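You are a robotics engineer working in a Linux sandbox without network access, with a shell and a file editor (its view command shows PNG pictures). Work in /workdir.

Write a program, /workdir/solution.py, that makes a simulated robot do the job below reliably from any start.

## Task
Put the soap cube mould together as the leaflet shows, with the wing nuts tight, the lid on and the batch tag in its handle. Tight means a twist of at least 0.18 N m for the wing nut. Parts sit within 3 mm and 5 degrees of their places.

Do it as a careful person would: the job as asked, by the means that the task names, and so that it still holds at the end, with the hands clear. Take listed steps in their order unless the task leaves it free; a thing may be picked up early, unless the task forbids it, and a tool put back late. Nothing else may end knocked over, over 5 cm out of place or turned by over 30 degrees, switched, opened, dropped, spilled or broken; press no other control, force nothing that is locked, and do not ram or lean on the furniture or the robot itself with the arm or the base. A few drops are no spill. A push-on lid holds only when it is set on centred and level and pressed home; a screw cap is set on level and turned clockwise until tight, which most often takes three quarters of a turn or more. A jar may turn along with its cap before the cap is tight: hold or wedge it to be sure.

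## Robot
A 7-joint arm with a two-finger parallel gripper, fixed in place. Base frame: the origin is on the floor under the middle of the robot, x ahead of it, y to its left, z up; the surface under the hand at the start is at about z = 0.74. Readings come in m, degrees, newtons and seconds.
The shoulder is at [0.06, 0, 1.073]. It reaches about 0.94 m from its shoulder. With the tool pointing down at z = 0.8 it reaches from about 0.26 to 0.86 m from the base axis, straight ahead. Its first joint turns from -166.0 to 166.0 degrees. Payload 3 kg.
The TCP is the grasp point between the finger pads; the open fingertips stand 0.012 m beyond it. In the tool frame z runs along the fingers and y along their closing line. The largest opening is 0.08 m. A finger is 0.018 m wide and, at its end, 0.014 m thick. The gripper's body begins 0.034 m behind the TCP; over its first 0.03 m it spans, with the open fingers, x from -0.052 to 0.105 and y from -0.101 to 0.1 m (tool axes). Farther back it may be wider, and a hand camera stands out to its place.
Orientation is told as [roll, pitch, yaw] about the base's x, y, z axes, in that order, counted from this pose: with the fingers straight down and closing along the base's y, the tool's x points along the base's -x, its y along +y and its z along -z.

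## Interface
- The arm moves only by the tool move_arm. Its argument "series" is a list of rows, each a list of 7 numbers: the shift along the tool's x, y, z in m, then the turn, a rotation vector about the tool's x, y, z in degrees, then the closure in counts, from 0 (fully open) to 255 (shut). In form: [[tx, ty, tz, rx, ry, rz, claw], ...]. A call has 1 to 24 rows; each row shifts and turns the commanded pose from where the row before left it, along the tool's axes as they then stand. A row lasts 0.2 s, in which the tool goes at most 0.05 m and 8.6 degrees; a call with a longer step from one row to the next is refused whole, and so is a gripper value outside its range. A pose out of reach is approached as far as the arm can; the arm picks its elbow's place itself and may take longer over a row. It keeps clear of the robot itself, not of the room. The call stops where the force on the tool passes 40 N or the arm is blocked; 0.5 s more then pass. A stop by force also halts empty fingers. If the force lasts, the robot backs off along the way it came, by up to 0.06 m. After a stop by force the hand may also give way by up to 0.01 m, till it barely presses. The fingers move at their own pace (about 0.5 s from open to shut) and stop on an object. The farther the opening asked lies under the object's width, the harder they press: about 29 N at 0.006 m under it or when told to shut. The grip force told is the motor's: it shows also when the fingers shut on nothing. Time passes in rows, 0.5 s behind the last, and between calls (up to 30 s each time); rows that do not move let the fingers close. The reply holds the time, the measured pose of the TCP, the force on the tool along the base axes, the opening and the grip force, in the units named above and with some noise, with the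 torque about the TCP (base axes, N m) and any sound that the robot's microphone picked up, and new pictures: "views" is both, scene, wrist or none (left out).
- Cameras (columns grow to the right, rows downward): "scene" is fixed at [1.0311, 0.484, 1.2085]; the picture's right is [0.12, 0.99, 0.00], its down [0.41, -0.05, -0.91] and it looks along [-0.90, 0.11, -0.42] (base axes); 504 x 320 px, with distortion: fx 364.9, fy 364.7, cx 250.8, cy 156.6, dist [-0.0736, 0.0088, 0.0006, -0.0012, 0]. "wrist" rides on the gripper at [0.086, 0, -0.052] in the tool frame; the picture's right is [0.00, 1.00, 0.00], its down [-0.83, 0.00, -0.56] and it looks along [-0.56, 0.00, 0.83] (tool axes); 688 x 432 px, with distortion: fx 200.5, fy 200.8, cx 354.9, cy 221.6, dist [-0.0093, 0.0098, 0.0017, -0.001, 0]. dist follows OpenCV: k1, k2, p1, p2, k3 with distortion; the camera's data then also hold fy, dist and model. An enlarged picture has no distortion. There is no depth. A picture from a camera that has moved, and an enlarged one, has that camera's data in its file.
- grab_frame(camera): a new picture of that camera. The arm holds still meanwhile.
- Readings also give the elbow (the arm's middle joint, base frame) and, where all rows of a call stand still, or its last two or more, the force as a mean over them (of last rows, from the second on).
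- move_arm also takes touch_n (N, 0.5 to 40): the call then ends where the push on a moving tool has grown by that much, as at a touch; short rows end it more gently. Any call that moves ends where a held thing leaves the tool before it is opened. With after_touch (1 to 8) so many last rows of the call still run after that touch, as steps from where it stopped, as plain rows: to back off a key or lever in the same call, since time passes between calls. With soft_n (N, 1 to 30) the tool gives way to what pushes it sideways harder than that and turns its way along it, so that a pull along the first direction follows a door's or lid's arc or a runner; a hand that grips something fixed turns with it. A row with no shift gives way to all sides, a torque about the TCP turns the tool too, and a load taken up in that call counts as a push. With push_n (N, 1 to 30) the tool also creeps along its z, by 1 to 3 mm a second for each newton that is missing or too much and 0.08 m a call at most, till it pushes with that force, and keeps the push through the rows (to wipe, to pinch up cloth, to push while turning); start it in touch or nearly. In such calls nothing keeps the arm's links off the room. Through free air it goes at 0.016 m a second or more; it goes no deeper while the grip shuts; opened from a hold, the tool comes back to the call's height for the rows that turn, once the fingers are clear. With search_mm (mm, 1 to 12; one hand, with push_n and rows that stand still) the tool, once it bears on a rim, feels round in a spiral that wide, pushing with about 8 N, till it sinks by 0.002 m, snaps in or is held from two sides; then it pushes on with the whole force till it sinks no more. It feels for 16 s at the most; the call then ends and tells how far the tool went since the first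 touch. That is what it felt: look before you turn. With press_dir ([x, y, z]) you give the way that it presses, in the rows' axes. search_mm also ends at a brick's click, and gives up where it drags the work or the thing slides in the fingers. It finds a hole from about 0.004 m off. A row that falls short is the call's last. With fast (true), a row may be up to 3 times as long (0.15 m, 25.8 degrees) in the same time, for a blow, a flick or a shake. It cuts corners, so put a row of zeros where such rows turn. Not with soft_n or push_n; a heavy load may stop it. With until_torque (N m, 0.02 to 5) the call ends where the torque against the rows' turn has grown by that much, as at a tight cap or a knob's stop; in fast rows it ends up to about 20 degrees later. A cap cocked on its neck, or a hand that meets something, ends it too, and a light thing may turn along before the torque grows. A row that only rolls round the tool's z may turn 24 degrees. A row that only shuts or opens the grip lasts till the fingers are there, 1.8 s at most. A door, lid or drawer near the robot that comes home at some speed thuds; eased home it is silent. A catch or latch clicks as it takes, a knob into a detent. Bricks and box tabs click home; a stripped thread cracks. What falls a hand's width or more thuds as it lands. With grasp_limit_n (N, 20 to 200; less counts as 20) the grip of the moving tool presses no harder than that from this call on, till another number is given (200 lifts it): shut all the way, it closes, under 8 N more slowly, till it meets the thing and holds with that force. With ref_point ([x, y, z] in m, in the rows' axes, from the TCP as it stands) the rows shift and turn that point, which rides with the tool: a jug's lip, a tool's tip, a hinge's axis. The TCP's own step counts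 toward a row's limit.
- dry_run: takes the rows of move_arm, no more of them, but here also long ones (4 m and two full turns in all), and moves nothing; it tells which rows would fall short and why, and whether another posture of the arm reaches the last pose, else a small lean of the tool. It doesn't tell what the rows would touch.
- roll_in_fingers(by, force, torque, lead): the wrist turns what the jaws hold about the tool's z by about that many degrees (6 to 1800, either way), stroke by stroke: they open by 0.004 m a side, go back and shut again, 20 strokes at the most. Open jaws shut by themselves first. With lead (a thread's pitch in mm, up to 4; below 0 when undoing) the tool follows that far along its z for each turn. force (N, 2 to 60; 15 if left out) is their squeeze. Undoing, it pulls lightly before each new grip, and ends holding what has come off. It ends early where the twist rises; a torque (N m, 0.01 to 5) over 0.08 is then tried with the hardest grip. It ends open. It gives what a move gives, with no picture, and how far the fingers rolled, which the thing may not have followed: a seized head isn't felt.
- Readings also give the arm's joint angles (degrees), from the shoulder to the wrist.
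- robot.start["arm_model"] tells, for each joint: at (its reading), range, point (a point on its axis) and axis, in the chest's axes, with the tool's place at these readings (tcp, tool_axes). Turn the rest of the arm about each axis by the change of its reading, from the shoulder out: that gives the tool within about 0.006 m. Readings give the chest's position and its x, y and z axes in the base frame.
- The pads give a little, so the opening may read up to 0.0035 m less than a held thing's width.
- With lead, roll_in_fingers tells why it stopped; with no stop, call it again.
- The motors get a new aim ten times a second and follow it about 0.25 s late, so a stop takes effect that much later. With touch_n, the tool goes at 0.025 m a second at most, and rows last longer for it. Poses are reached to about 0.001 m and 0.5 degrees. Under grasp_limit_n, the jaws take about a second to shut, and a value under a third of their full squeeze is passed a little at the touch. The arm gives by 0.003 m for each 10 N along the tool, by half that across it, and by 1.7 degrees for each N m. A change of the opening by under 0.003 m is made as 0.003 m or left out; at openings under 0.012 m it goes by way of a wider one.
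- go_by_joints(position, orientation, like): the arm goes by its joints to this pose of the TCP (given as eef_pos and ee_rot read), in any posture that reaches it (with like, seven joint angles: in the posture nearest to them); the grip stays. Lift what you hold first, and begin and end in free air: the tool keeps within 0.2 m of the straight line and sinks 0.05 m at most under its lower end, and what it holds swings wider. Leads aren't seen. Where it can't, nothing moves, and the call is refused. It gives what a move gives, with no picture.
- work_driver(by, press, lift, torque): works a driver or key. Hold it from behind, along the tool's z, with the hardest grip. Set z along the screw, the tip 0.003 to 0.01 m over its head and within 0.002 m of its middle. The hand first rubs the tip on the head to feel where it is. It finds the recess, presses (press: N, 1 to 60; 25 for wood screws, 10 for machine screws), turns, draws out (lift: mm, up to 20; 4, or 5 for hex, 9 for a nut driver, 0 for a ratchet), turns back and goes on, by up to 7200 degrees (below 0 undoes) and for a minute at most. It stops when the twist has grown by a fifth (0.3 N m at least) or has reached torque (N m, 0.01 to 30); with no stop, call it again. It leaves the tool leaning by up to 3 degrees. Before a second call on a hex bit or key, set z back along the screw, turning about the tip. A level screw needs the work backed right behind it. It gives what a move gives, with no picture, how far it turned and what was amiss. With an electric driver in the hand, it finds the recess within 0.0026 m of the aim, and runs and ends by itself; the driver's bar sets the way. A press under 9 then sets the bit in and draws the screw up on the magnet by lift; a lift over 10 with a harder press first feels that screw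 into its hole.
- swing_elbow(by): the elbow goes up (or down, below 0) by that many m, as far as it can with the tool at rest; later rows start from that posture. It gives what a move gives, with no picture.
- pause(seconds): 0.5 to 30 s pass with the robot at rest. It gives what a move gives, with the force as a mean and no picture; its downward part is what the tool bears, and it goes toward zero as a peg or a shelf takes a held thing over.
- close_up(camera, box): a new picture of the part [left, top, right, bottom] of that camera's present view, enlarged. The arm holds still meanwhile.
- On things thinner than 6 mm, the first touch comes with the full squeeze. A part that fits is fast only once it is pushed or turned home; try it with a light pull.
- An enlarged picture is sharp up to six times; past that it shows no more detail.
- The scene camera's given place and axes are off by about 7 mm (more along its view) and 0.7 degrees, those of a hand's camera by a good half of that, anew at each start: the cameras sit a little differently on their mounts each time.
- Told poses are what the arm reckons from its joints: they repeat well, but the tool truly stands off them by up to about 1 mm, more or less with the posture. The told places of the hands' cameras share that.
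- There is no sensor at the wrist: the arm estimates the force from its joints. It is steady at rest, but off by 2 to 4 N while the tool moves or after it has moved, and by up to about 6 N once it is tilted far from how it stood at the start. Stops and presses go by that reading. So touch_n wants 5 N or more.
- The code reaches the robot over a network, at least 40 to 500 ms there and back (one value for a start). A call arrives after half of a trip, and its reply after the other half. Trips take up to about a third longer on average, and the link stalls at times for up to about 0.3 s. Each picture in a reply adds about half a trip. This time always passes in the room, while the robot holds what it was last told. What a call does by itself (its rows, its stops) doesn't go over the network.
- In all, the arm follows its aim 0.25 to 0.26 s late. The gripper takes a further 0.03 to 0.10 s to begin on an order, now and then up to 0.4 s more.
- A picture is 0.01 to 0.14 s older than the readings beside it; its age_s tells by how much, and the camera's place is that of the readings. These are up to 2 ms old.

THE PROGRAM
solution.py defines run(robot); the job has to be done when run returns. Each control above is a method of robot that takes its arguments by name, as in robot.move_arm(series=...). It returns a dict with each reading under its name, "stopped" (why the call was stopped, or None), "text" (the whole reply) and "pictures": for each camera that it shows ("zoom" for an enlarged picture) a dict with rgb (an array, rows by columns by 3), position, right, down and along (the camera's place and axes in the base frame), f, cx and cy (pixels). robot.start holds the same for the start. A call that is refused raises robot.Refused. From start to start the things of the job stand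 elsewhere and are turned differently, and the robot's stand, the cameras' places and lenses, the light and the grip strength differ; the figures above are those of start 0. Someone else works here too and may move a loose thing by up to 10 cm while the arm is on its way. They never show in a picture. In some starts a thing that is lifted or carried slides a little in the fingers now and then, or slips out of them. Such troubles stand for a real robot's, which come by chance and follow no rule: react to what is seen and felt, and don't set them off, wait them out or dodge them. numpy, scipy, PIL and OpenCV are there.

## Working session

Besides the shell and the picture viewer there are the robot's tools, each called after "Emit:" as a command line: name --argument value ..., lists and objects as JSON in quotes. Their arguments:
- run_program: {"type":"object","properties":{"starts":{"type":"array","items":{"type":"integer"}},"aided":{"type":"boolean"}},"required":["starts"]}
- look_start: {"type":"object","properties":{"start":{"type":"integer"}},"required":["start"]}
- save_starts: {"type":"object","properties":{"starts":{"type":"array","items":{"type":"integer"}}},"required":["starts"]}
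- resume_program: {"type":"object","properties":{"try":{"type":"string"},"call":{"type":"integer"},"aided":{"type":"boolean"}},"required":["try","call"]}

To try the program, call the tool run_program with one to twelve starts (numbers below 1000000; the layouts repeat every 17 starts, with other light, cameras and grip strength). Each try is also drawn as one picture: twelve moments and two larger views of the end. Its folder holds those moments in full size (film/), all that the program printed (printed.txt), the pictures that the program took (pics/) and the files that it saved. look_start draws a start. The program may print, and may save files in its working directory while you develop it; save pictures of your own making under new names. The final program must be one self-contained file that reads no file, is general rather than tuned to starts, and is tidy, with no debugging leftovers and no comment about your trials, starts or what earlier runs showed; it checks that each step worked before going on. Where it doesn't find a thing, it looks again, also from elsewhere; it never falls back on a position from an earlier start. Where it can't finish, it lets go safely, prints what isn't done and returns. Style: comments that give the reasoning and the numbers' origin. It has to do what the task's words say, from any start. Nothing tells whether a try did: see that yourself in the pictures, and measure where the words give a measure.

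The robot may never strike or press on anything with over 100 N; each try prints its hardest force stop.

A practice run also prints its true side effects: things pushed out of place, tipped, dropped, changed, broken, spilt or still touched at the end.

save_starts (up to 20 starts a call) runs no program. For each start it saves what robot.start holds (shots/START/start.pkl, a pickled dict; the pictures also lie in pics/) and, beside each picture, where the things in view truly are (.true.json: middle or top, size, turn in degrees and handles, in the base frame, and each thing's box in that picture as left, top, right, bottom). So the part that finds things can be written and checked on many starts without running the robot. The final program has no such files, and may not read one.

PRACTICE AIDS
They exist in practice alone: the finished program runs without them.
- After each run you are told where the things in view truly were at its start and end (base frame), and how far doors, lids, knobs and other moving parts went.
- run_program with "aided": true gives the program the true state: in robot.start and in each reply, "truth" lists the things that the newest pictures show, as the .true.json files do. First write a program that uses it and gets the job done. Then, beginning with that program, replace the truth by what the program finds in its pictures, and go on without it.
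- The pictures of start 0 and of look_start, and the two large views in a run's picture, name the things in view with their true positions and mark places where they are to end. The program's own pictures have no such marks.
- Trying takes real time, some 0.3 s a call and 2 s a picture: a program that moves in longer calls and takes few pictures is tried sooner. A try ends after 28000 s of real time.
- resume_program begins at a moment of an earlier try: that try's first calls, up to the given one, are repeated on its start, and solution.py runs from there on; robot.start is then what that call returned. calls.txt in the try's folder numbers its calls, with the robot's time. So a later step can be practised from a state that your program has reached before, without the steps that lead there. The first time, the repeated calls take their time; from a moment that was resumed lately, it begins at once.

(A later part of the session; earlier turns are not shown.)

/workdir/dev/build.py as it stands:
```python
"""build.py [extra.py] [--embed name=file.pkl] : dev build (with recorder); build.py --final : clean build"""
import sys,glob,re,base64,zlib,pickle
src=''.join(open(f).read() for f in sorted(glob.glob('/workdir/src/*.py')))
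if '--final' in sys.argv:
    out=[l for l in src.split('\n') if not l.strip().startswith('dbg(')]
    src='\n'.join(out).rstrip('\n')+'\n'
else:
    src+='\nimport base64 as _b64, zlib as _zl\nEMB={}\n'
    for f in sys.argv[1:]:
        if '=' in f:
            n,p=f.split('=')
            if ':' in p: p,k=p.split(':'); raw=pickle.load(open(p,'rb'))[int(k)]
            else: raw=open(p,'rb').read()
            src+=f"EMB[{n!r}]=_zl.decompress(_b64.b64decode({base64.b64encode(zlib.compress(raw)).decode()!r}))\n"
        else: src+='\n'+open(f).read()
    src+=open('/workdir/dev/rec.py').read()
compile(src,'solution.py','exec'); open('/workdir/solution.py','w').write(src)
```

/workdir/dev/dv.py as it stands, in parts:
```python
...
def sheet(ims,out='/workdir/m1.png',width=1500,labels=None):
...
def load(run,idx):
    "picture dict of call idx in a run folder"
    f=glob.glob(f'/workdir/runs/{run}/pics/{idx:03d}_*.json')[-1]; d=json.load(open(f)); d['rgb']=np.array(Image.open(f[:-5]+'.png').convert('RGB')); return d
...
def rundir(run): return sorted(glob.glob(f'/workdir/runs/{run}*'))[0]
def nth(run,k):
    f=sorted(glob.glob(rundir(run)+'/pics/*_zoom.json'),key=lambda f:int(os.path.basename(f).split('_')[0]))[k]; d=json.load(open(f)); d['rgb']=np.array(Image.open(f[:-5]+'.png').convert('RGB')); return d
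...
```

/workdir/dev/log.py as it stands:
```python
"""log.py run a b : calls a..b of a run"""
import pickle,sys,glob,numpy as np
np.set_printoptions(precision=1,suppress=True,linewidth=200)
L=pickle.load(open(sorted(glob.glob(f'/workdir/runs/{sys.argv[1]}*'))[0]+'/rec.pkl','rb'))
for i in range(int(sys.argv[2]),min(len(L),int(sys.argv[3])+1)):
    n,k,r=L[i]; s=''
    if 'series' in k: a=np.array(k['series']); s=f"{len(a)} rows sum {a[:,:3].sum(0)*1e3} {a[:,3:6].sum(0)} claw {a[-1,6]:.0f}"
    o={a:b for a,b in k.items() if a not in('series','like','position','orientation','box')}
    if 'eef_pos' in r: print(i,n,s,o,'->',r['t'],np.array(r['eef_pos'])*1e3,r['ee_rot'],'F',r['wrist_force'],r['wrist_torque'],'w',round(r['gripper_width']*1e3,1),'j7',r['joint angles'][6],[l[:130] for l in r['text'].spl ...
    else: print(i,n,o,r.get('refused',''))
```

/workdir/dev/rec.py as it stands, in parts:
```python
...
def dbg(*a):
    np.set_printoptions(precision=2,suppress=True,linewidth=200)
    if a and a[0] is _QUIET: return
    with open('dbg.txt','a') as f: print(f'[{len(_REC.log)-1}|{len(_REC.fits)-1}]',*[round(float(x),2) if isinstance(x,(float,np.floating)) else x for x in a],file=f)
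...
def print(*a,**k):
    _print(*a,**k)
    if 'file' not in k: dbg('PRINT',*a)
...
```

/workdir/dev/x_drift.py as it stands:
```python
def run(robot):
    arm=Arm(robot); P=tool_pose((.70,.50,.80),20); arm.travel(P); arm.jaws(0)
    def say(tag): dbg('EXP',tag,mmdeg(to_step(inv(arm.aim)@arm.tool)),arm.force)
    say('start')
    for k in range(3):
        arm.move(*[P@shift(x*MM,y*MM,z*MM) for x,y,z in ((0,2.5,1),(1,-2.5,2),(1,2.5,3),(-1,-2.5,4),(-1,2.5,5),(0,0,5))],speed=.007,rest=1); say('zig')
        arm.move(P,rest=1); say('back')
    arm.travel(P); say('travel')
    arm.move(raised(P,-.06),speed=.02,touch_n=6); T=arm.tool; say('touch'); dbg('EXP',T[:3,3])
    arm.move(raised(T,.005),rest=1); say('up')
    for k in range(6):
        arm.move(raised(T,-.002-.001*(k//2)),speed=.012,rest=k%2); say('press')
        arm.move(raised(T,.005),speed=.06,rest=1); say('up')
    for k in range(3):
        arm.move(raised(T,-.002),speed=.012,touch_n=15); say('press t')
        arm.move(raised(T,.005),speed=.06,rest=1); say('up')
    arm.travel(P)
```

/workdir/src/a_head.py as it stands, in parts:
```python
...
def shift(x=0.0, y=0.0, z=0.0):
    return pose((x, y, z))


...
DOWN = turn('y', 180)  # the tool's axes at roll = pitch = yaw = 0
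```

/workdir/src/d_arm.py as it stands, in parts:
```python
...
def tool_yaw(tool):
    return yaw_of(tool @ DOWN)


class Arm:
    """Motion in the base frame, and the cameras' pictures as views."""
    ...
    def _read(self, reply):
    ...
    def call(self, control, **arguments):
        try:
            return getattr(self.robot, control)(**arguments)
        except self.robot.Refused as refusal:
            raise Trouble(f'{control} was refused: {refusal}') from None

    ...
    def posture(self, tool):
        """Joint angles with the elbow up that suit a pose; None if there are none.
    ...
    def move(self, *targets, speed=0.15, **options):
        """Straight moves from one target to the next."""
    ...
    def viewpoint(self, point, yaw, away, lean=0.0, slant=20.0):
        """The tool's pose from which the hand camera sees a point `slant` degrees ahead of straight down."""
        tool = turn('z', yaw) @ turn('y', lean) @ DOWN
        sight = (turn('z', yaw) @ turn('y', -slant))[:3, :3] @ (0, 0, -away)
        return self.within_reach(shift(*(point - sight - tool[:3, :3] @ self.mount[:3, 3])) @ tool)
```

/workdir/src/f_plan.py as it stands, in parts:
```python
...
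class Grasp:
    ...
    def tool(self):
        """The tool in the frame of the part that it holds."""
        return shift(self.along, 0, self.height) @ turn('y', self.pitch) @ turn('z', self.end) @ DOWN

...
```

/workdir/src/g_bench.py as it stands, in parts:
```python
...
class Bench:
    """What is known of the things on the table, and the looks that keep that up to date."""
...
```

Emit:
resume_program --try "033_start0" --call 3

```text
start 0: the program ran to its end; ended at 6 s after 0 calls; force stops 0; side effects: none; picture: runs/034_start0/film.png
truly, at the start (base frame, m): cube mould base middle [0.165, 0.67, 0.793], turned 0.0 degrees; long mould wall middle [-0.115, 0.565, 0.774], turned 0.0 degrees; short mould wall middle [0.52, 0.605, 0.774], turned -90.0 degrees; long divider middle [0.46, 0.75, 0.771], turned 0.0 degrees; clamp bar middle [0.165, 0.535, 0.762], turned 90.0 degrees; long mould wall middle [-0.115, 0.51, 0.774], turned 180.0 degrees; short mould wall middle [0.565, 0.605, 0.774], turned 90.0 degrees; long divider middle [0.46, 0.708, 0.771], turned 0.0 degrees; clamp bar middle [0.165, 0.473, 0.762], turned 90.0 degrees; short divider middle [0.35, 0.605, 0.771], turned 90.0 degrees; short divider middle [0.391, 0.605, 0.771], turned 90.0 degrees; short divider middle [0.432, 0.605, 0.771], turned 90.0 degrees; short divider middle [0.473, 0.605, 0.771], turned 90.0 degrees; mould lid middle [-0.167, 0.719, 0.767], turned 18.0 degrees; batch tag middle [0.535, 0.49, 0.774], turned 0.0 degrees; wing nut middle [0.452, 0.469, 0.758], turned 166.0 degrees
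truly, at the end (base frame, m): cube mould base middle [0.165, 0.67, 0.793], turned 0.0 degrees; long mould wall middle [-0.115, 0.565, 0.774], turned 0.0 degrees; short mould wall middle [0.52, 0.605, 0.774], turned -90.0 degrees; long divider middle [0.46, 0.75, 0.771], turned 0.0 degrees; clamp bar middle [0.165, 0.535, 0.762], turned 90.0 degrees; long mould wall middle [-0.115, 0.51, 0.774], turned 180.0 degrees; short mould wall middle [0.565, 0.605, 0.774], turned 90.0 degrees; long divider middle [0.46, 0.708, 0.771], turned 0.0 degrees; clamp bar middle [0.165, 0.473, 0.762], turned 90.0 degrees; short divider middle [0.35, 0.605, 0.771], turned 90.0 degrees; short divider middle [0.391, 0.605, 0.771], turned 90.0 degrees; short divider middle [0.432, 0.605, 0.771], turned 90.0 degrees; short divider middle [0.473, 0.605, 0.771], turned 90.0 degrees; mould lid middle [-0.167, 0.719, 0.767], turned 18.0 degrees; batch tag middle [0.535, 0.49, 0.774], turned 0.0 degrees; wing nut middle [0.452, 0.469, 0.758], turned 166.0 degrees
Traceback (most recent call last):
  File "solution.py", line 1861, in run
    try: _inner(_REC)
         ~~~~~~^^^^^^
  File "solution.py", line 1804, in run
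    arm=Arm(robot); P=tool_pose((.70,.50,.80),20); arm.travel(P); arm.jaws(0)
  File "solution.py", line 676, in __init__
    self.told_mount = inv(self.tool) @ told_camera(self.lenses['wrist'])
                                                   ~~~~~~~~~~~^^^^^^^^^
KeyError: 'wrist'

real s 0 cpu 0
```

```bash
cd /workdir && grep "EXP\|stopped\|Trace\|Error" runs/034_start0/dbg.txt | cut -c1-130
```

```text
[0|-1] PRINT Traceback (most recent call last):
KeyError: 'wrist'
```

Emit:
run_program --starts '[0]'

```text
start 0: the program ran to its end; ended at 5 s after 2 calls; force stops 0; side effects: none; picture: runs/035_start0/film.png
truly, at the start (base frame, m): cube mould base middle [0.165, 0.67, 0.793], turned 0.0 degrees; long mould wall middle [-0.115, 0.565, 0.774], turned 0.0 degrees; short mould wall middle [0.52, 0.605, 0.774], turned -90.0 degrees; long divider middle [0.46, 0.75, 0.771], turned 0.0 degrees; clamp bar middle [0.165, 0.535, 0.762], turned 90.0 degrees; long mould wall middle [-0.115, 0.51, 0.774], turned 180.0 degrees; short mould wall middle [0.565, 0.605, 0.774], turned 90.0 degrees; long divider middle [0.46, 0.708, 0.771], turned 0.0 degrees; clamp bar middle [0.165, 0.473, 0.762], turned 90.0 degrees; short divider middle [0.35, 0.605, 0.771], turned 90.0 degrees; short divider middle [0.391, 0.605, 0.771], turned 90.0 degrees; short divider middle [0.432, 0.605, 0.771], turned 90.0 degrees; short divider middle [0.473, 0.605, 0.771], turned 90.0 degrees; mould lid middle [-0.167, 0.719, 0.767], turned 18.0 degrees; batch tag middle [0.535, 0.49, 0.774], turned 0.0 degrees; wing nut middle [0.452, 0.469, 0.758], turned 166.0 degrees
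truly, at the end (base frame, m): cube mould base middle [0.165, 0.67, 0.793], turned 0.0 degrees; short mould wall middle [0.52, 0.605, 0.774], turned -90.0 degrees; long divider middle [0.46, 0.75, 0.771], turned 0.0 degrees; short mould wall middle [0.565, 0.605, 0.774], turned 90.0 degrees; long divider middle [0.46, 0.708, 0.771], turned 0.0 degrees; short divider middle [0.35, 0.605, 0.771], turned 90.0 degrees; short divider middle [0.391, 0.605, 0.771], turned 90.0 degrees; short divider middle [0.432, 0.605, 0.771], turned 90.0 degrees; short divider middle [0.473, 0.605, 0.771], turned 90.0 degrees; mould lid middle [-0.167, 0.719, 0.767], turned 18.0 degrees; banded soap middle [0.91, 0.48, 0.83], turned -90.0 degrees; banded soap middle [0.91, 0.3, 0.83], turned -90.0 degrees; bath salts jar middle [0.94, 0.21, 0.865], turned 90.0 degrees
Traceback (most recent call last):
  File "solution.py", line 1861, in run
    try: _inner(_REC)
         ~~~~~~^^^^^^
  File "solution.py", line 1804, in run
    arm=Arm(robot); P=tool_pose((.70,.50,.80),20); arm.travel(P); arm.jaws(0)
                                                   ~~~~~~~~~~^^^
  File "solution.py", line 825, in travel
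    raise Trouble(f'the arm was stopped on its way: {stopped}')
<run_path>.Trouble: the arm was stopped on its way: a row fell short

real s 3 cpu 0
```

```bash
cd /workdir && grep "EXP\|stopped\|Trace\|Error" runs/035_start0/dbg.txt | cut -c1-130
```

```text
[2|-1]    stopped: a row fell short [ 2.6  0.  -0.8] [0.07 0.15 0.01] 79.9
[2|-1] PRINT Traceback (most recent call last):
    raise Trouble(f'the arm was stopped on its way: {stopped}')
<run_path>.Trouble: the arm was stopped on its way: a row fell short
```

```bash
cd /workdir && sed -i 's/tool_pose((.70,.50,.80),20)/tool_pose((.165,.67,.82),90)/' dev/x_drift.py && python3 dev/build.py dev/x_drift.py && echo ok
```

```text
ok
```

Emit:
run_program --starts '[0]'

```text
start 0: the program ran to its end; ended at 58 s after 35 calls; force stops 0; side effects: none; picture: runs/036_start0/film.png
truly, at the start (base frame, m): cube mould base middle [0.165, 0.67, 0.793], turned 0.0 degrees; long mould wall middle [-0.115, 0.565, 0.774], turned 0.0 degrees; short mould wall middle [0.52, 0.605, 0.774], turned -90.0 degrees; long divider middle [0.46, 0.75, 0.771], turned 0.0 degrees; clamp bar middle [0.165, 0.535, 0.762], turned 90.0 degrees; long mould wall middle [-0.115, 0.51, 0.774], turned 180.0 degrees; short mould wall middle [0.565, 0.605, 0.774], turned 90.0 degrees; long divider middle [0.46, 0.708, 0.771], turned 0.0 degrees; clamp bar middle [0.165, 0.473, 0.762], turned 90.0 degrees; short divider middle [0.35, 0.605, 0.771], turned 90.0 degrees; short divider middle [0.391, 0.605, 0.771], turned 90.0 degrees; short divider middle [0.432, 0.605, 0.771], turned 90.0 degrees; short divider middle [0.473, 0.605, 0.771], turned 90.0 degrees; mould lid middle [-0.167, 0.719, 0.767], turned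 18.0 degrees; batch tag middle [0.535, 0.49, 0.774], turned 0.0 degrees; wing nut middle [0.452, 0.469, 0.758], turned 166.0 degrees
truly, at the end (base frame, m): cube mould base middle [0.165, 0.67, 0.793], turned 0.0 degrees; long mould wall middle [-0.115, 0.565, 0.774], turned 0.0 degrees; short mould wall middle [0.52, 0.605, 0.774], turned -90.0 degrees; long divider middle [0.46, 0.75, 0.771], turned 0.0 degrees; clamp bar middle [0.165, 0.535, 0.762], turned 90.0 degrees; long mould wall middle [-0.115, 0.51, 0.774], turned 180.0 degrees; short mould wall middle [0.565, 0.605, 0.774], turned 90.0 degrees; long divider middle [0.46, 0.708, 0.771], turned 0.0 degrees; clamp bar middle [0.165, 0.473, 0.762], turned 90.0 degrees; short divider middle [0.35, 0.605, 0.771], turned 90.0 degrees; short divider middle [0.391, 0.605, 0.771], turned 90.0 degrees; short divider middle [0.432, 0.605, 0.771], turned 90.0 degrees; short divider middle [0.473, 0.605, 0.771], turned 90.0 degrees; mould lid middle [-0.167, 0.719, 0.767], turned 18.0 degrees; batch tag middle [0.535, 0.49, 0.774], turned 0.0 degrees; wing nut middle [0.452, 0.469, 0.758], turned 166.0 degrees
real s 40 cpu 1
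```

```bash
cd /workdir && grep "EXP\|stopped\|Trace\|Error" runs/036_start0/dbg.txt | cut -c1-130
```

```text
[3|-1] EXP start [ 0.2 -0.3 -0.2  0.   0.1 -0.1] [-0.5  0.7 -1. ]
[4|-1] EXP zig [-0.4 -0.5 -0.3  0.   0.1 -0.1] [-0.1  1.1 -0.5]
[5|-1] EXP back [-0.4 -0.4 -0.6  0.   0.1 -0.1] [ 0.   0.6 -2. ]
[6|-1] EXP zig [-0.6  0.1 -0.6  0.   0.1 -0.1] [-1.3  0.7  1.2]
[7|-1] EXP back [-0.5  0.2 -0.6  0.   0.1 -0.1] [-0.1  0.2 -1.3]
[8|-1] EXP zig [-0.3 -0.2 -0.7  0.   0.1 -0.1] [ 0.4  0.7 -0.1]
[9|-1] EXP back [-0.4 -0.1 -0.9  0.   0.1 -0.1] [ 0.6 -1.1  0.3]
[12|-1] EXP travel [ 0.1  0.3  0.1  0.   0.1 -0.1] [ 1.5  0.7 -0.3]
[13|-1]    stopped: stopped in row 12: the force on the tool changed by as much as was ask [-3.3  0.9 -0.2] [-0.14 -0.24  0.18] 0.
[13|-1] EXP touch [ 0. -0.  0. -0. -0. -0.] [-3.3  0.9 -0.2]
[13|-1] EXP [0.16 0.67 0.78]
[14|-1] EXP up [ 0.2 -0.1  0.4  0.   0.  -0. ] [-1.1 -0.2  0. ]
[15|-1] EXP press [-0.1 -0.  -2.  -0.  -0.1  0. ] [ 0.  -3.5  3. ]
[16|-1] EXP up [-0.1 -0.2  0.2 -0.   0.  -0. ] [ 0.  -0.8  0.3]
[17|-1] EXP press [-0.4 -0.1 -2.1 -0.  -0.1  0. ] [ 2.1 -2.4  2.4]
[18|-1] EXP up [ 0.3  0.  -0.4 -0.   0.  -0. ] [ 0.3 -0.4 -0.5]
[19|-1] EXP press [-0.29 -0.1  -2.9  -0.   -0.1   0.  ] [-1.5 -3.   5. ]
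[20|-1] EXP up [-0.   0.   0.4 -0.   0.  -0. ] [-1.   0.1 -0.8]
[21|-1] EXP press [-0.39 -0.1  -3.   -0.   -0.2  -0.  ] [-1.3  0.8  6.7]
[22|-1] EXP up [ 0.2  0.   0.1 -0.   0.  -0. ] [-0.4 -0.1 -0.2]
[23|-1] EXP press [-0.59 -0.2  -4.1  -0.   -0.1   0.  ] [-1.6 -1.7  8.3]
[24|-1] EXP up [ 0.3 -0.3 -0.1 -0.   0.  -0. ] [-0.6  0.2 -1. ]
[25|-1] EXP press [-0.39 -0.4  -3.9  -0.   -0.1   0.  ] [ 0.5 -3.1  6.1]
[26|-1] EXP up [ 0.3 -0.4  0.1  0.   0.  -0. ] [ 0.8 -0.4 -0.4]
[27|-1] EXP press t [-0.3 -0.5 -2.1 -0.  -0.1  0. ] [ 0.6 -2.1  3.7]
[28|-1] EXP up [ 0.2 -0.6  0.1 -0.   0.  -0. ] [ 0.3 -1.1  0.5]
[29|-1] EXP press t [ 0.  -0.5 -2.1 -0.  -0.1  0. ] [-0.2 -2.3  4. ]
[30|-1] EXP up [ 0.4 -0.4 -1.  -0.   0.  -0. ] [-0.6 -0.1 -1.9]
[31|-1] EXP press t [ 0.1 -0.6 -2.1 -0.  -0.1  0. ] [0.4 0.6 1. ]
[32|-1] EXP up [ 0.5 -0.5 -0.8 -0.   0.  -0. ] [ 1.4  1.7 -0.6]
```

```bash
cd /workdir && grep -n "=====\|PRINT" runs/030_start44/dbg.txt | cut -c1-120 | sed -n 11,20p; awk '/===== clamp bar/{c++} c==1' runs/030_start44/dbg.txt | grep -v "mould \[" | cut -c1-150 | head -50; python3 dev/log.py 030_start41 1 4 | cut -c1-400
```

```text
175:[355|154] ===== short divider grasp 0 0 0 yaw 90 way 0.0 t 412.0
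188:[381|162] ===== short divider grasp 0 0 0 yaw 90 way 0.0 t 442.2
201:[407|170] ===== clamp bar grasp 0 0 0 yaw 0 way 180.0 t 470.6
310:[526|225] PRINT the clamp bar would not go in; looking again
314:[550|242] ===== clamp bar grasp 0 0 0 yaw 0 way 180.0 t 621.7
333:[584|254] ===== clamp bar grasp 0 0 0 yaw 0 way 180.0 t 668.0
346:[610|262] ===== nut [0.12 0.07] pitch 8.0 yaws 244.23 88.23 t 705.7
369:[759|411] ===== nut [-0.12 -0.07] pitch 0.0 yaws 352.56 88.56 t 1009.0
386:[848|462] ===== nut [-0.12  0.07] pitch 0.0 yaws 352.13 88.13 t 1192.0
403:[939|513] ===== nut [ 0.12 -0.07] pitch 0.0 yaws 330.94 66.94 t 1385.6
[407|170] ===== clamp bar grasp 0 0 0 yaw 0 way 180.0 t 470.6
[411|171]   part  [-0.59 -0.14  0.15  0.08 -0.03 -0.08] 0.7 0.88 64
[416|171]   lifted 36.1 [ 0.9  0.1 -1.9] [ 0.18 -0.1  -0.09]
[423|173]    stopped: stopped in row 4: the force on the tool changed by as much as was aske [ 0.9 -0.2 -0.9] [0.06 0.09 0.12] 36.1
[425|175]   down  (0, 0, 0) [ 0.31  0.26 19.2   0.3   0.   -0.24] [ 0.9 -0.2 -0.9]
[427|175]    stopped: stopped in row 6: the force on the tool changed by as much as was aske [0.9 0.8 0.3] [0.04 0.03 0.1 ] 36.1
[429|177]   down  (0, 0, 0) [-1.1   0.02 18.05  0.15  0.24  0.28] [0.9 0.8 0.3]
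[431|177]    stopped: stopped in row 6: the force on the tool changed by as much as was aske [ 1.1 -0.1  0.7] [0.09 0.15 0.06] 36.1
[433|179]   down  (0, 0, 0) [ 0.42  0.07 17.59  0.   -0.32 -0.21] [ 1.1 -0.1  0.7]
[435|179]    stopped: stopped in row 7: the force on the tool changed by as much as was aske [ 1.7 -0.8 -0.2] [0.1  0.19 0.  ] 36.1
[437|181]   down  (0, 0.7, 0) [-0.49 -0.93 14.33  0.27  0.74  0.17] [ 1.7 -0.8 -0.2]
[439|181]    stopped: stopped in row 8: the force on the tool changed by as much as was aske [ 0.3 -0.3  0. ] [0.3  0.02 0.21] 36.1
[441|183]   down  (0, -0.7, 0) [ 0.19  0.22 10.99 -0.   -0.12 -0.05] [ 0.3 -0.3  0. ]
[443|183]    stopped: stopped in row 5: the force on the tool changed by as much as was aske [-0.1 -2.   1.9] [0.24 0.02 0.01] 36.1
[445|185]   down  (0.7, 0, 0) [-0.17 -0.3  11.86  0.07 -0.14 -0.05] [-0.1 -2.   1.9]
[447|185]    stopped: stopped in row 6: the force on the tool changed by as much as was aske [-0.7 -1.1  0. ] [ 0.41 -0.29  0.23] 36.1
[449|187]   down  (-0.7, 0, 0) [ 0.15  0.22 10.63 -0.13 -0.12 -0.03] [-0.7 -1.1  0. ]
[451|187]    stopped: stopped in row 6: the force on the tool changed by as much as was aske [-0.9 -0.4  0.4] [0.05 0.1  0.03] 36.1
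[453|189]   down  (0, 0, 0.4) [ 0.4  -0.55 10.58 -0.16 -0.13  0.4 ] [-0.9 -0.4  0.4]
[455|189]    stopped: stopped in row 6: the force on the tool changed by as much as was aske [-0.1  0.5  0.6] [-0.05 -0.12  0.07] 36.1
[457|191]   down  (0, 0, -0.4) [-0.04  0.12 10.35  0.17 -0.11 -0.1 ] [-0.1  0.5  0.6]
[459|191]    stopped: stopped in row 6: the force on the tool changed by as much as was aske [ 1.3 -0.1 -0.4] [0.09 0.08 0.19] 36.1
[461|193]   down  (0.7, 0.7, 0) [-0.12 -1.02 10.46 -0.15 -0.15 -0.19] [ 1.3 -0.1 -0.4]
[463|193]    stopped: stopped in row 6: the force on the tool changed by as much as was aske [ 0.2 -0.4  0.5] [-0.01  0.13  0.12] 36.1
[465|195]   down  (-0.7, -0.7, 0) [ 0.49 -0.12 10.27  0.26 -0.08 -0.19] [ 0.2 -0.4  0.5]
[467|195]    stopped: stopped in row 5: the force on the tool changed by as much as was aske [-1.1 -0.3  1. ] [0.1 0.2 0.1] 36.1
[469|197]   down  (0.7, -0.7, 0) [-0.95  0.04 10.59 -0.22 -0.1  -0.1 ] [-1.1 -0.3  1. ]
[471|197]    stopped: stopped in row 5: the force on the tool changed by as much as was aske [-1.6  1.2  0.1] [ 0.14  0.23 -0.04] 36.1
[473|199]   down  (-0.7, 0.7, 0) [ 0.62 -0.21 10.4   0.1  -0.07 -0.09] [-1.6  1.2  0.1]
[475|199]    stopped: stopped in row 5: the force on the tool changed by as much as was aske [-0.8  0.   1.4] [-0.14  0.24  0.03] 36.1
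[477|201]   down  (0, 0, 0) [-0.23 -0.22 10.28  0.44 -0.12 -0.01] [-0.8  0.   1.4]
[479|201]    stopped: stopped in row 5: the force on the tool changed by as much as was aske [-1.5  0.6  1.3] [-0.13  0.08  0.02] 36.1
[481|203]   down  (0, 0, 0) [ 0.21 -0.56 10.37 -0.1  -0.06 -0.11] [-1.5  0.6  1.3]
[483|203]    stopped: stopped in row 4: the force on the tool changed by as much as was aske [-3.  -2.5  2.1] [ 0.06  0.04 -0.18] 36.1
[485|205]   down  (0, 0, 0) [ 0.3  -0.58 10.35 -0.13 -0.06 -0.01] [-3.  -2.5  2.1]
[487|205]    stopped: stopped in row 4: the force on the tool changed by as much as was aske [-2.6 -2.3  2.2] [0.01 0.14 0.05] 36.1
[489|207]   down  (0, 0.7, 0) [ 0.18 -0.53 10.28 -0.18 -0.1  -0.12] [-2.6 -2.3  2.2]
[491|207]    stopped: stopped in row 4: the force on the tool changed by as much as was aske [-5.  -1.   2.3] [ 0.04  0.04 -0.35] 36.1
[493|209]   down  (0, -0.7, 0) [-0.17 -0.13 10.19  0.04 -0.04 -0.09] [-5.  -1.   2.3]
[495|209]    stopped: stopped in row 4: the force on the tool changed by as much as was aske [-4.9 -1.4  2.5] [ 0.06  0.09 -0.44] 36.1
[497|211]   down  (0.7, 0, 0) [-0.5  -0.17 10.13 -0.04 -0.12 -0.14] [-4.9 -1.4  2.5]
[499|211]    stopped: stopped in row 5: the force on the tool changed by as much as was aske [-0.5 -0.5  0.4] [0.23 0.15 0.01] 36.1
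[501|213]   down  (-0.7, 0, 0) [ 0.19 -0.22 10.08  0.13 -0.01 -0.04] [-0.5 -0.5  0.4]
[503|213]    stopped: stopped in row 5: the force on the tool changed by as much as was aske [-0.1  0.3 -0.1] [-0.01  0.11 -0.05] 36.1
[505|215]   down  (0, 0, 0.4) [-0.73 -0.21 10.19  0.47 -0.07  0.03] [-0.1  0.3 -0.1]
[507|215]    stopped: stopped in row 5: the force on the tool changed by as much as was aske [ 0.5 -0.4  0.5] [-0.05  0.28 -0.01] 36.1
[509|217]   down  (0, 0, -0.4) [ 0.09 -0.32 10.48 -0.38 -0.03 -0.02] [ 0.5 -0.4  0.5]
[511|217]    stopped: stopped in row 6: the force on the tool changed by as much as was aske [ 0.4 -0.4  0.6] [ 0.01  0.13 -0.02] 36.1
[513|219]   down  (0.7, 0.7, 0) [-0.92 -0.86 10.23  0.29 -0.07  0.19] [ 0.4 -0.4  0.6]
[515|219]    stopped: stopped in row 5: the force on the tool changed by as much as was aske [-1.4 -0.5 -0.1] [0.2  0.18 0.08] 36.1
1 go_by_joints {} it found no way there; nothing moved
2 go_by_joints {} it found no way there; nothing moved
```

```bash
cd /workdir && grep -c . runs/030_start44/dbg.txt; python3 - <<'E'
import pickle
for r in ('030_start44','030_start39'):
    L=pickle.load(open(f'/workdir/runs/{r}/rec.pkl','rb'))
    for i,(n,k,x) in enumerate(L):
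        s=x.get('stopped')
        if s and 'changed by as much' not in s and 'torque' not in s: print(r,i,n,s[:150],x['eef_pos'],x['wrist_force'])
L=pickle.load(open(f'/workdir/runs/030_start41/rec.pkl','rb'))
for n,k,x in L[:4]: print(n,k,x.get('refused'),x.get('eef_pos'),x.get('joint angles'))
E
```

```text
458
030_start44 274 move_arm stopped in row 1: the force on the tool passed its limit at 40 N (the readings are from after the stop); the commanded pose is now the measured one [0.0731, 0.6888, 0.8169] [0.5, 0.6, -1.2]
030_start39 151 move_arm stopped in row 12: the force on the tool passed its limit at 40 N (the readings are from after the stop); the commanded pose is now the measured one [0.148, 0.5435, 0.8135] [-1.3, 0.7, 1.0]
030_start39 193 move_arm stopped in row 5: the held thing left the tool; the commanded pose is now the measured one [0.5442, 0.5605, 0.9341] [-2.0, 1.0, 1.8]
start {} None [-0.1616, 0.3436, 1.0993] [63.4, -42.5, 50.2, 138.6, 32.5, 74.3, 95.1]
go_by_joints {'position': [0.15673941257198118, 0.6927988627358102, 1.0512328146854557], 'orientation': [6.3611093629270335e-15, 19.99999999999999, 81.93547844076019], 'like': [82.04302586666745, 25.0, 0.0, 105.0, 0.0, 50.0, 0.10754742590725641]} it found no way there; nothing moved None None
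go_by_joints {'position': [0.15673941257198118, 0.6927988627358102, 1.0512328146854557], 'orientation': [6.3611093629270335e-15, 19.99999999999999, 81.93547844076019]} it found no way there; nothing moved None None
```

```bash
cd /workdir && python3 dev/log.py 030_start44 266 280 | cut -c1-230; grep "^\[2[5-9][0-9]|" runs/030_start44/dbg.txt | cut -c1-150; python3 dev/log.py 030_start39 146 153 | cut -c1-230;  grep "^\[1[3-5][0-9]|" runs/030_start39/dbg.txt | grep -v "mould \["| cut -c1-150
```

```text
266 move_arm 3 rows sum [-7.1  3.4 14. ] [0.7 9.3 0.3] claw 255 {} -> 304.9 [ 72.1 688.4 869.5] [-1.0, 25.5, -179.5] F [0.6, 1.4, 0.5] [0.08, 0.04, -0.06] w 2.2 j7 -71.2 
267 move_arm 5 rows sum [-4.7  0.2  9.9] [-0.  0. -0.] claw 255 {'touch_n': 10} -> 306.5 [ 73.1 688.5 858.5] [-1.0, 25.5, -179.6] F [-0.6, 0.9, -0.3] [0.0, 0.05, -0.01] w 2.2 j7 -70.8 
268 close_up {'camera': 'wrist'} 
269 close_up {'camera': 'scene'} 
270 move_arm 2 rows sum [ 1.3  0.  -3.6] [ 0.1 -0.  -0. ] claw 255 {} -> 308.1 [ 72.5 688.8 862.5] [-1.0, 25.5, -179.6] F [0.1, 0.1, -1.6] [0.28, 0.09, 0.15] w 2.2 j7 -70.9 
271 move_arm 10 rows sum [-20.4   0.7  43.3] [-0. -0. -0.] claw 255 {'touch_n': 10} -> 310.7 [ 72.9 688.8 816.8] [-1.0, 25.3, -179.6] F [1.3, 0.4, 2.8] [0.28, 0.11, 0.07] w 2.2 j7 -69.1 
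272 close_up {'camera': 'wrist'} 
273 close_up {'camera': 'scene'} 
274 move_arm 1 rows sum [0. 0. 0.] [0. 0. 0.] claw 210 {} -> 312.2 [ 73.1 688.8 816.9] [-1.1, 25.3, -179.6] F [0.5, 0.6, -1.2] [-0.08, 0.05, 0.12] w 14.3 j7 -69.0 ['mean force: [0.71, -0.96, 5.51]', 'stopped in row 1: the force on
275 move_arm 6 rows sum [  56.9   -2.3 -120.3] [ 0.  0. -0.] claw 210 {} -> 313.9 [ 73.1 688.6 950.4] [-1.2, 25.3, -179.6] F [-0.1, 1.1, -0.8] [0.01, -0.15, 0.04] w 14.3 j7 -73.5 
276 close_up {'camera': 'wrist'} 
277 close_up {'camera': 'scene'} 
278 go_by_joints  {} -> 317.4 [287.9 689.1 950.2] [0.1, -0.1, 90.1] F [-0.2, 0.6, -0.5] [0.0, -0.14, 0.09] w 14.3 j7 -17.6 
279 move_arm 4 rows sum [ 0.  0. 71.] [ 0.  0. -0.] claw 210 {} -> 318.8 [288.1 689.  879.1] [0.1, -0.1, 90.1] F [0.3, 0.0, 0.4] [0.14, 0.1, 0.03] w 14.3 j7 -17.3 
280 move_arm 1 rows sum [0. 0. 0.] [0. 0. 0.] claw 96 {} -> 320.1 [288.1 689.  879.1] [0.1, -0.1, 90.1] F [0.3, -0.1, 0.5] [0.16, 0.09, 0.03] w 49.5 j7 -17.3 ['mean force: [0.39, -0.13, 0.46]']
[251|111]   mould [ 0.6   0.1   0.56 -0.01 -0.08 -0.01] 0.87 | part [ 1.27  0.49  0.08 -0.16 -0.07  0.05] 0.9 243
[251|111]   check [-0.4   2.09 -0.48 -0.15  0.02  0.12]
[251|111] ===== long divider grasp -80 -16 12 yaw 177 way 0.0 t 286.9
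[255|112]   part  [-0.23  0.2  -0.23 -0.12  0.12 -0.03] 0.89 0.86 128
[260|112]   lifted 2.4 [10.9  9.8 -7.8] [-0.09  0.22  0.1 ]
[265|113]   mould [-1.05 -3.93  0.65 -0.06  0.04 -0.44] 0.84 | part [-0.72 -0.11 -0.98 -0.53  0.23  0.29] 0.5 217
[265|114]   mould [-1.07 -3.95  0.68 -0.02  0.01 -0.46] 0.85 | part [ 0.66 -0.11  1.15 -0.91 -9.3   0.09] 0.91 237
[269|115]   mould [-0.29  0.04  0.95  0.02 -0.04  0.06] 0.86 | part [ 0.06 -0.03 -0.01 -0.01  0.05 -0.01] 0.88 236
[269|116]   mould [-0.29  0.04  0.95  0.02 -0.04  0.06] 0.86 | part [ 0.06 -0.03 -0.   -0.01  0.05 -0.01] 0.88 236
[269|116]   down  (0, 0, 0) [ 0.77  0.19 41.53  0.06 -0.21  0.03] [-0.6  0.9 -0.3]
[273|117]   mould [ 0.   -0.11  1.01  0.01 -0.01  0.01] 0.87 | part [-0.08  0.01 -0.01 -0.08 -0.06  0.02] 0.91 181
[273|118]   mould [ 0.   -0.11  1.01  0.01 -0.01  0.01] 0.87 | part [-0.07  0.01 -0.02 -0.08 -0.07  0.02] 0.9 181
[273|118]   down  (0, 0, 0) [ 0.4   0.49 -0.62  0.01  0.02 -0.02] [1.3 0.4 2.8]
[274|118]    stopped: stopped in row 1: the force on the tool passed its limit at 40 N (the  [ 0.5  0.6 -1.2] [-0.08  0.05  0.12] 14.3
[277|119]   mould [-0.01  0.01  0.7  -0.01  0.08  0.03] 0.85 | part [ 0.43 -0.07  0.23 -0.03  0.04 -0.11] 0.92 257
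[277|119]   check [-1.15  1.78 -0.48 -0.02 -0.04 -0.08]
[277|119] ===== short divider grasp 32 0 0 yaw 90 way 180.0 t 313.9
[281|120]   part  [ 4.13 -0.92  0.01 -1.    0.01 -0.35] 0.67 0.28 63
[281|120] PRINT the short divider is not where it was; looking again
[285|127]   mould again [0.15 0.11 0.   0.14 0.11 0.04] [np.float64(0.88), np.float64(0.88), np.float64(0.34), np.float64(0.34), np.float64(0.88), np.
146 move_arm 2 rows sum [-1.1 -0.5 -2.9] [-0.2  0.   0. ] claw 255 {} -> 184.6 [148.4 543.5 872.1] [0.1, -6.1, -177.8] F [-0.5, 0.8, -2.7] [-0.18, -0.15, -0.02] w 19.7 j7 -106.6 
147 move_arm 4 rows sum [ 0.8 -0.   7.7] [ 0.  0. -0.] claw 255 {'touch_n': 10} -> 186.0 [148.1 543.8 864.6] [0.1, -6.1, -177.8] F [-1.7, 0.6, 1.9] [-0.23, -0.3, 0.1] w 19.7 j7 -106.5 
148 close_up {'camera': 'wrist'} 
149 close_up {'camera': 'scene'} 
150 move_arm 2 rows sum [-0.3  0.2 -3.1] [0. 0. 0.] claw 255 {} -> 187.6 [148.1 543.5 868.2] [0.2, -6.2, -177.8] F [-0.1, 2.5, 0.3] [-0.24, -0.19, -0.1] w 19.7 j7 -106.6 
151 move_arm 12 rows sum [ 6.  -0.2 57.3] [ 0. -0.  0.] claw 255 {'touch_n': 10} -> 190.8 [148.  543.5 813.5] [0.3, -6.3, -177.8] F [-1.3, 0.7, 1.0] [-0.08, -0.29, -0.06] w 19.7 j7 -106.2 ['stopped in row 12: the force on the tool
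152 close_up {'camera': 'wrist'} 
153 close_up {'camera': 'scene'} 
[131|64]    stopped: stopped in row 4: the force on the tool changed by as much as was aske [-1.8 -0.7  1.2] [-0.04 -0.28  0.1 ] 19.7
[133|66]   down  (0.7, 0.7, 0) [ 0.81  0.26 56.15 -0.14 -0.07 -0.  ] [-1.8 -0.7  1.2]
[137|68]   down  (-0.7, -0.7, 0) [-0.6  -0.08 53.75  0.18  1.13 -0.16] [-3.5 -0.3  5.6]
[139|68]    stopped: stopped in row 4: the force on the tool changed by as much as was aske [-2.4 -0.1  2.6] [-0.2  -0.33  0.02] 19.7
[141|70]   down  (0.7, -0.7, 0) [ 0.64 -0.06 56.16  0.26  0.01 -0.04] [-2.4 -0.1  2.6]
[143|70]    stopped: stopped in row 4: the force on the tool changed by as much as was aske [-1.7  0.   1.1] [-0.16 -0.43 -0.03] 19.7
[145|72]   down  (-0.7, 0.7, 0) [-0.74  0.35 56.28 -0.19 -0.    0.02] [-1.7  0.   1.1]
[149|74]   down  (0, 0, 0) [ 0.38 -0.35 51.5  -0.15 -0.04  0.03] [-1.7  0.6  1.9]
[151|74]    stopped: stopped in row 12: the force on the tool passed its limit at 40 N (the [-1.3  0.7  1. ] [-0.08 -0.29 -0.06] 19.7
[153|76]   down  (0, 0, 0) [ 0.53  0.35  0.49  0.08 -0.03 -0.01] [-1.3  0.7  1. ]
[157|77]   check [ 0.39  0.07  0.48 -0.3   0.02 -0.01]
[157|77] ===== short wall grasp 0 0 0 yaw 91 way 0.0 t 194.1
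```

```bash
cd /workdir && cat > dev/t31.py <<'E'
exec(open('/workdir/dev/dv.py').read())
run=sys.argv[1]; L=pickle.load(open(rundir(run)+'/rec.pkl','rb')); ims=[];lab=[]
for c in map(int,sys.argv[3:]):
    while L[c][0]!='close_up': c+=1
    p=nth(run,L[c][2]['pictures']['zoom']['ordinal']); ims.append(cv2.resize(p['rgb'],None,fx=float(sys.argv[2]),fy=float(sys.argv[2]),interpolation=cv2.INTER_AREA)); lab.append(c)
sheet(ims,labels=lab)
E
python3 dev/t31.py 030_start44 1 456 457 567 568
```

```text
(no output)
```

View /workdir/m1.png

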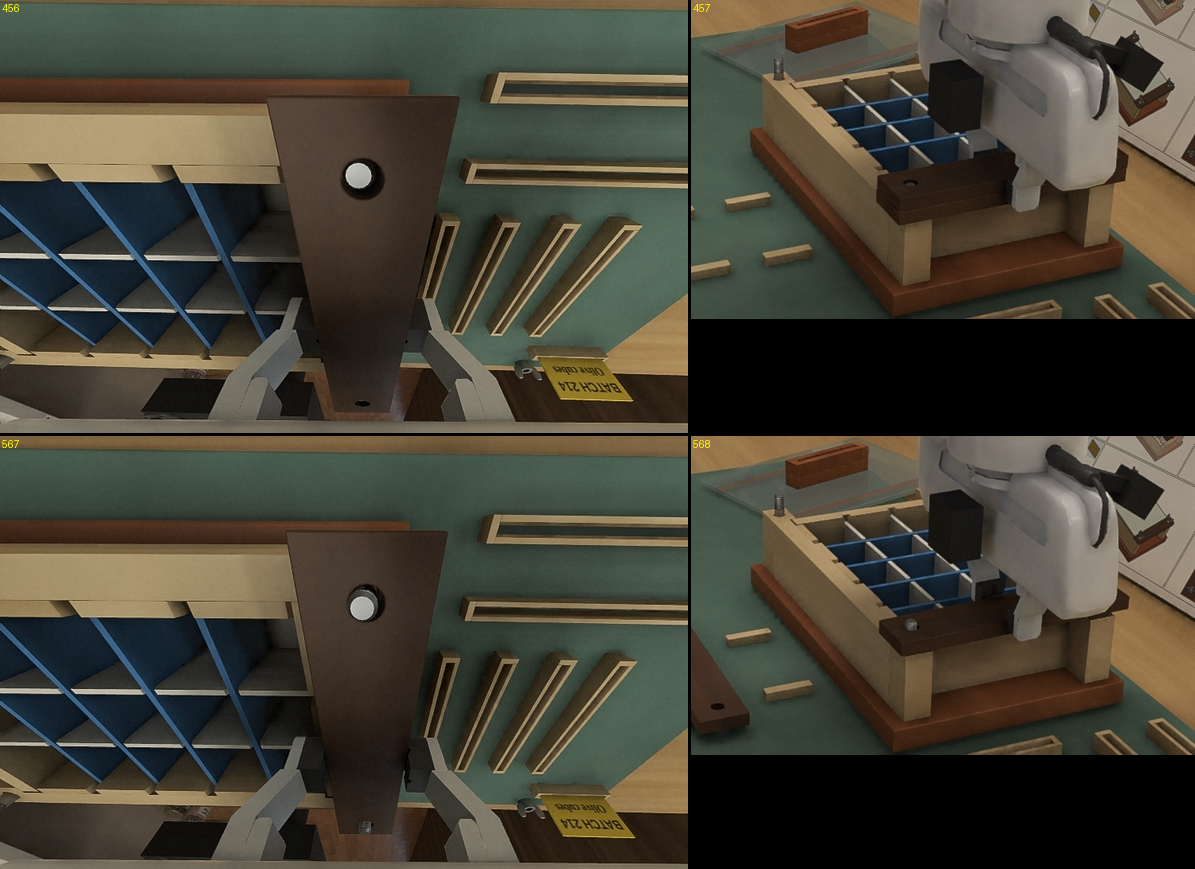

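```bash
cd /workdir && cat > dev/x_fly.py <<'E'
def run(robot):
    arm=Arm(robot); bench=Bench(arm)
    T=arm.viewpoint(np.array([.165,.70,.769]),82,.36,lean=20,slant=0); like=arm.posture(T)
    def fly(T,**k):
        o=Rotation.from_matrix((T @ DOWN)[:3, :3]).as_euler('xyz', degrees=True)
        try: r=arm.call('go_by_joints',position=T[:3,3].tolist(),orientation=o.tolist(),**k); arm.aim=T; arm._read(r); dbg('EXP ok',arm.joints); return True
        except Trouble as e: dbg('EXP',e); return False
    dbg('EXP',arm.tool[:3,3],tool_yaw(arm.tool),arm.joints)
    for k in range(4):
        if fly(T,like=[float(a) for a in like]): break
        dbg('EXP',arm.move(shift(*(T-arm.aim)[:3,3]/3)@arm.aim),arm.tool[:3,3],arm.joints)
E
python3 dev/build.py dev/x_fly.py && echo ok; python3 - <<'E'
import pickle,glob
for d in sorted(glob.glob('/workdir/runs/0[23]*')):
    try: L=pickle.load(open(d+'/rec.pkl','rb'))
    except: continue
    if L[0][2]['t']==0: print(d[-11:],L[0][2]['eef_pos'],L[0][2]['joint angles'],[i for i,(n,k,r) in enumerate(L) if 'refused' in r])
E
```

```text
ok
/020_start0 [0.1502, 0.4441, 1.0718] [77.4, -16.1, 1.1, 136.2, 0.3, 60.0, 78.4] []
020_start14 [-0.0833, 0.4451, 1.0376] [73.0, -13.7, 33.8, 136.5, 9.2, 55.3, 100.8] []
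/020_start3 [-0.0733, 0.396, 1.0634] [90.5, -23.1, 17.1, 142.8, 7.7, 59.5, 102.4] []
/021_start0 [0.1502, 0.4441, 1.0718] [77.4, -16.1, 1.1, 136.2, 0.3, 60.0, 78.4] []
021_start14 [-0.0833, 0.4451, 1.0376] [73.0, -13.7, 33.8, 136.5, 9.2, 55.3, 100.8] []
021_start16 [-0.0413, 0.4831, 1.0889] [38.9, -19.8, 58.1, 126.6, 18.5, 65.4, 87.5] []
/021_start3 [-0.0733, 0.396, 1.0634] [90.5, -23.1, 17.1, 142.8, 7.7, 59.5, 102.4] []
/022_start0 [0.1502, 0.4441, 1.0718] [77.4, -16.1, 1.1, 136.2, 0.3, 60.0, 78.4] []
/023_start0 [0.1502, 0.4441, 1.0718] [77.4, -16.1, 1.1, 136.2, 0.3, 60.0, 78.4] []
024_start19 [0.3339, 0.4493, 1.0806] [58.5, -4.1, 0.1, 121.9, 0.0, 62.1, 58.6] []
024_start23 [0.4251, 0.2733, 1.0803] [35.5, -16.1, 1.3, 134.9, 0.4, 61.3, 36.6] []
024_start26 [0.1965, 0.3503, 1.0667] [67.5, -30.3, 1.2, 149.2, 0.7, 61.1, 68.1] []
024_start29 [0.0556, 0.4168, 1.0823] [64.5, -25.5, 24.0, 140.8, 11.3, 63.3, 81.3] [78, 97, 113, 132]
027_start38 [-0.1741, 0.4528, 1.0632] [109.1, -5.9, 8.0, 126.6, 1.0, 59.3, 116.6] [80, 84, 121]
027_start43 [0.42, 0.1444, 1.0233] [19.9, -24.7, 1.9, 151.5, 1.0, 53.2, 21.1] []
027_start46 [0.1564, 0.5282, 1.0626] [79.3, -1.3, 0.4, 121.4, 0.0, 59.9, 79.7] []
027_start49 [0.0185, 0.5132, 1.0432] [73.0, -4.1, 21.3, 127.4, 1.8, 56.5, 93.3] [56, 60, 97]
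030_start36 [0.313, 0.4332, 1.0206] [58.1, -4.4, 1.6, 131.6, 0.2, 52.8, 59.7] []
030_start37 [0.039, 0.5449, 1.0576] [90.4, 0.4, 1.8, 120.2, 0.0, 59.4, 92.1] [778]
030_start39 [0.1627, 0.3572, 1.0496] [73.4, -29.9, 0.5, 151.6, 0.3, 58.5, 73.8] []
030_start41 [-0.1616, 0.3436, 1.0993] [63.4, -42.5, 50.2, 138.6, 32.5, 74.3, 95.1] [1, 2]
030_start44 [0.4499, 0.2457, 1.0067] [32.2, -10.0, 0.1, 140.3, 0.0, 49.7, 32.3] []
030_start55 [0.3624, 0.3769, 1.0179] [51.2, -7.2, 0.1, 135.3, 0.0, 51.9, 51.3] [873]
030_start63 [0.4214, 0.2408, 1.0756] [31.7, -19.8, 1.9, 139.0, 0.7, 60.7, 33.1] []
030_start66 [-0.1968, 0.4641, 1.0503] [95.7, -1.8, 23.1, 123.7, 0.9, 58.0, 118.4] [88, 403, 817]
/033_start0 [0.1502, 0.4441, 1.0718] [77.4, -16.1, 1.1, 136.2, 0.3, 60.0, 78.4] []
/035_start0 [0.1502, 0.4441, 1.0718] [77.4, -16.1, 1.1, 136.2, 0.3, 60.0, 78.4] []
/036_start0 [0.1502, 0.4441, 1.0718] [77.4, -16.1, 1.1, 136.2, 0.3, 60.0, 78.4] []
```

Emit:
run_program --starts '[41]'

```text
start 41: the program ran to its end; ended at 7 s after 8 calls; force stops 0; side effects: none; picture: runs/037_start41/film.png
truly, at the start (base frame, m): cube mould base middle [0.145, 0.729, 0.793], turned -2.0 degrees; long mould wall middle [-0.139, 0.635, 0.774], turned -2.0 degrees; short mould wall middle [0.497, 0.65, 0.774], turned -92.0 degrees; long divider middle [0.443, 0.797, 0.771], turned -2.0 degrees; clamp bar middle [0.14, 0.594, 0.762], turned 88.0 degrees; long mould wall middle [-0.141, 0.58, 0.774], turned 178.0 degrees; short mould wall middle [0.542, 0.648, 0.774], turned 88.0 degrees; long divider middle [0.441, 0.755, 0.771], turned -2.0 degrees; clamp bar middle [0.137, 0.532, 0.762], turned 88.0 degrees; short divider middle [0.327, 0.656, 0.771], turned 88.0 degrees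; short divider middle [0.368, 0.655, 0.771], turned 88.0 degrees; short divider middle [0.409, 0.653, 0.771], turned 88.0 degrees; short divider middle [0.45, 0.652, 0.771], turned 88.0 degrees; mould lid middle [-0.18, 0.781, 0.767], turned -94.0 degrees; batch tag middle [0.507, 0.534, 0.774], turned -2.0 degrees; wing nut middle [0.288, 0.494, 0.758], turned 55.0 degrees
truly, at the end (base frame, m): cube mould base middle [0.145, 0.729, 0.793], turned -2.0 degrees; long mould wall middle [-0.139, 0.635, 0.774], turned -2.0 degrees; short mould wall middle [0.497, 0.65, 0.774], turned -92.0 degrees; long divider middle [0.443, 0.797, 0.771], turned -2.0 degrees; clamp bar middle [0.14, 0.594, 0.762], turned 88.0 degrees; long mould wall middle [-0.141, 0.58, 0.774], turned 178.0 degrees; short mould wall middle [0.542, 0.648, 0.774], turned 88.0 degrees; long divider middle [0.441, 0.755, 0.771], turned -2.0 degrees; clamp bar middle [0.137, 0.532, 0.762], turned 88.0 degrees; short divider middle [0.327, 0.656, 0.771], turned 88.0 degrees; short divider middle [0.368, 0.655, 0.771], turned 88.0 degrees; short divider middle [0.409, 0.653, 0.771], turned 88.0 degrees; short divider middle [0.45, 0.652, 0.771], turned 88.0 degrees; mould lid middle [-0.18, 0.781, 0.767], turned -94.0 degrees; batch tag middle [0.507, 0.534, 0.774], turned -2.0 degrees; wing nut middle [0.288, 0.494, 0.758], turned 55.0 degrees
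real s 6 cpu 1
```

```bash
cd /workdir && grep "EXP\|stopped\|Trace\|Error" runs/037_start41/dbg.txt | cut -c1-170; ls runs/037_start41/film | head -20
```

```text
[0|-1] EXP [-0.16  0.34  1.1 ] -0.0 [ 63.4 -42.5  50.2 138.6  32.5  74.3  95.1]
[1|-1] EXP go_by_joints was refused: it found no way there; nothing moved
[2|-1] EXP None [-0.05  0.46  1.08] [  2.6 -85.1  62.8 124.5  69.5 109.1  53.3]
[3|-1] EXP go_by_joints was refused: it found no way there; nothing moved
[4|-1]    stopped: a row fell short [-0.6 -1.7  0.2] [-0.05 -0.27  0.04] 80.0
[4|-1] EXP a row fell short [-0.01  0.51  1.08] [ -7.8 -81.9  66.7 117.9  71.2 106.2  49.9]
[5|-1] EXP go_by_joints was refused: it found no way there; nothing moved
[6|-1]    stopped: a row fell short [-0.5 -1.8  0.1] [-0.05 -0.28  0.06] 80.0
[6|-1] EXP a row fell short [-0.01  0.51  1.08] [ -7.7 -81.9  66.7 118.   71.2 106.2  50. ]
[7|-1] EXP go_by_joints was refused: it found no way there; nothing moved
[8|-1]    stopped: a row fell short [-0.7 -1.9  0.3] [-0.03 -0.28  0.05] 80.0
[8|-1] EXP a row fell short [-0.01  0.51  1.08] [ -7.7 -81.9  66.7 118.   71.2 106.2  50. ]
00_0s.png
01_0s.png
02_0s.png
03_6s.png
04_6s.png
05_6s.png
06_6s.png
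07_6s.png
08_6s.png
09_7s.png
10_7s.png
11_7s.png
```

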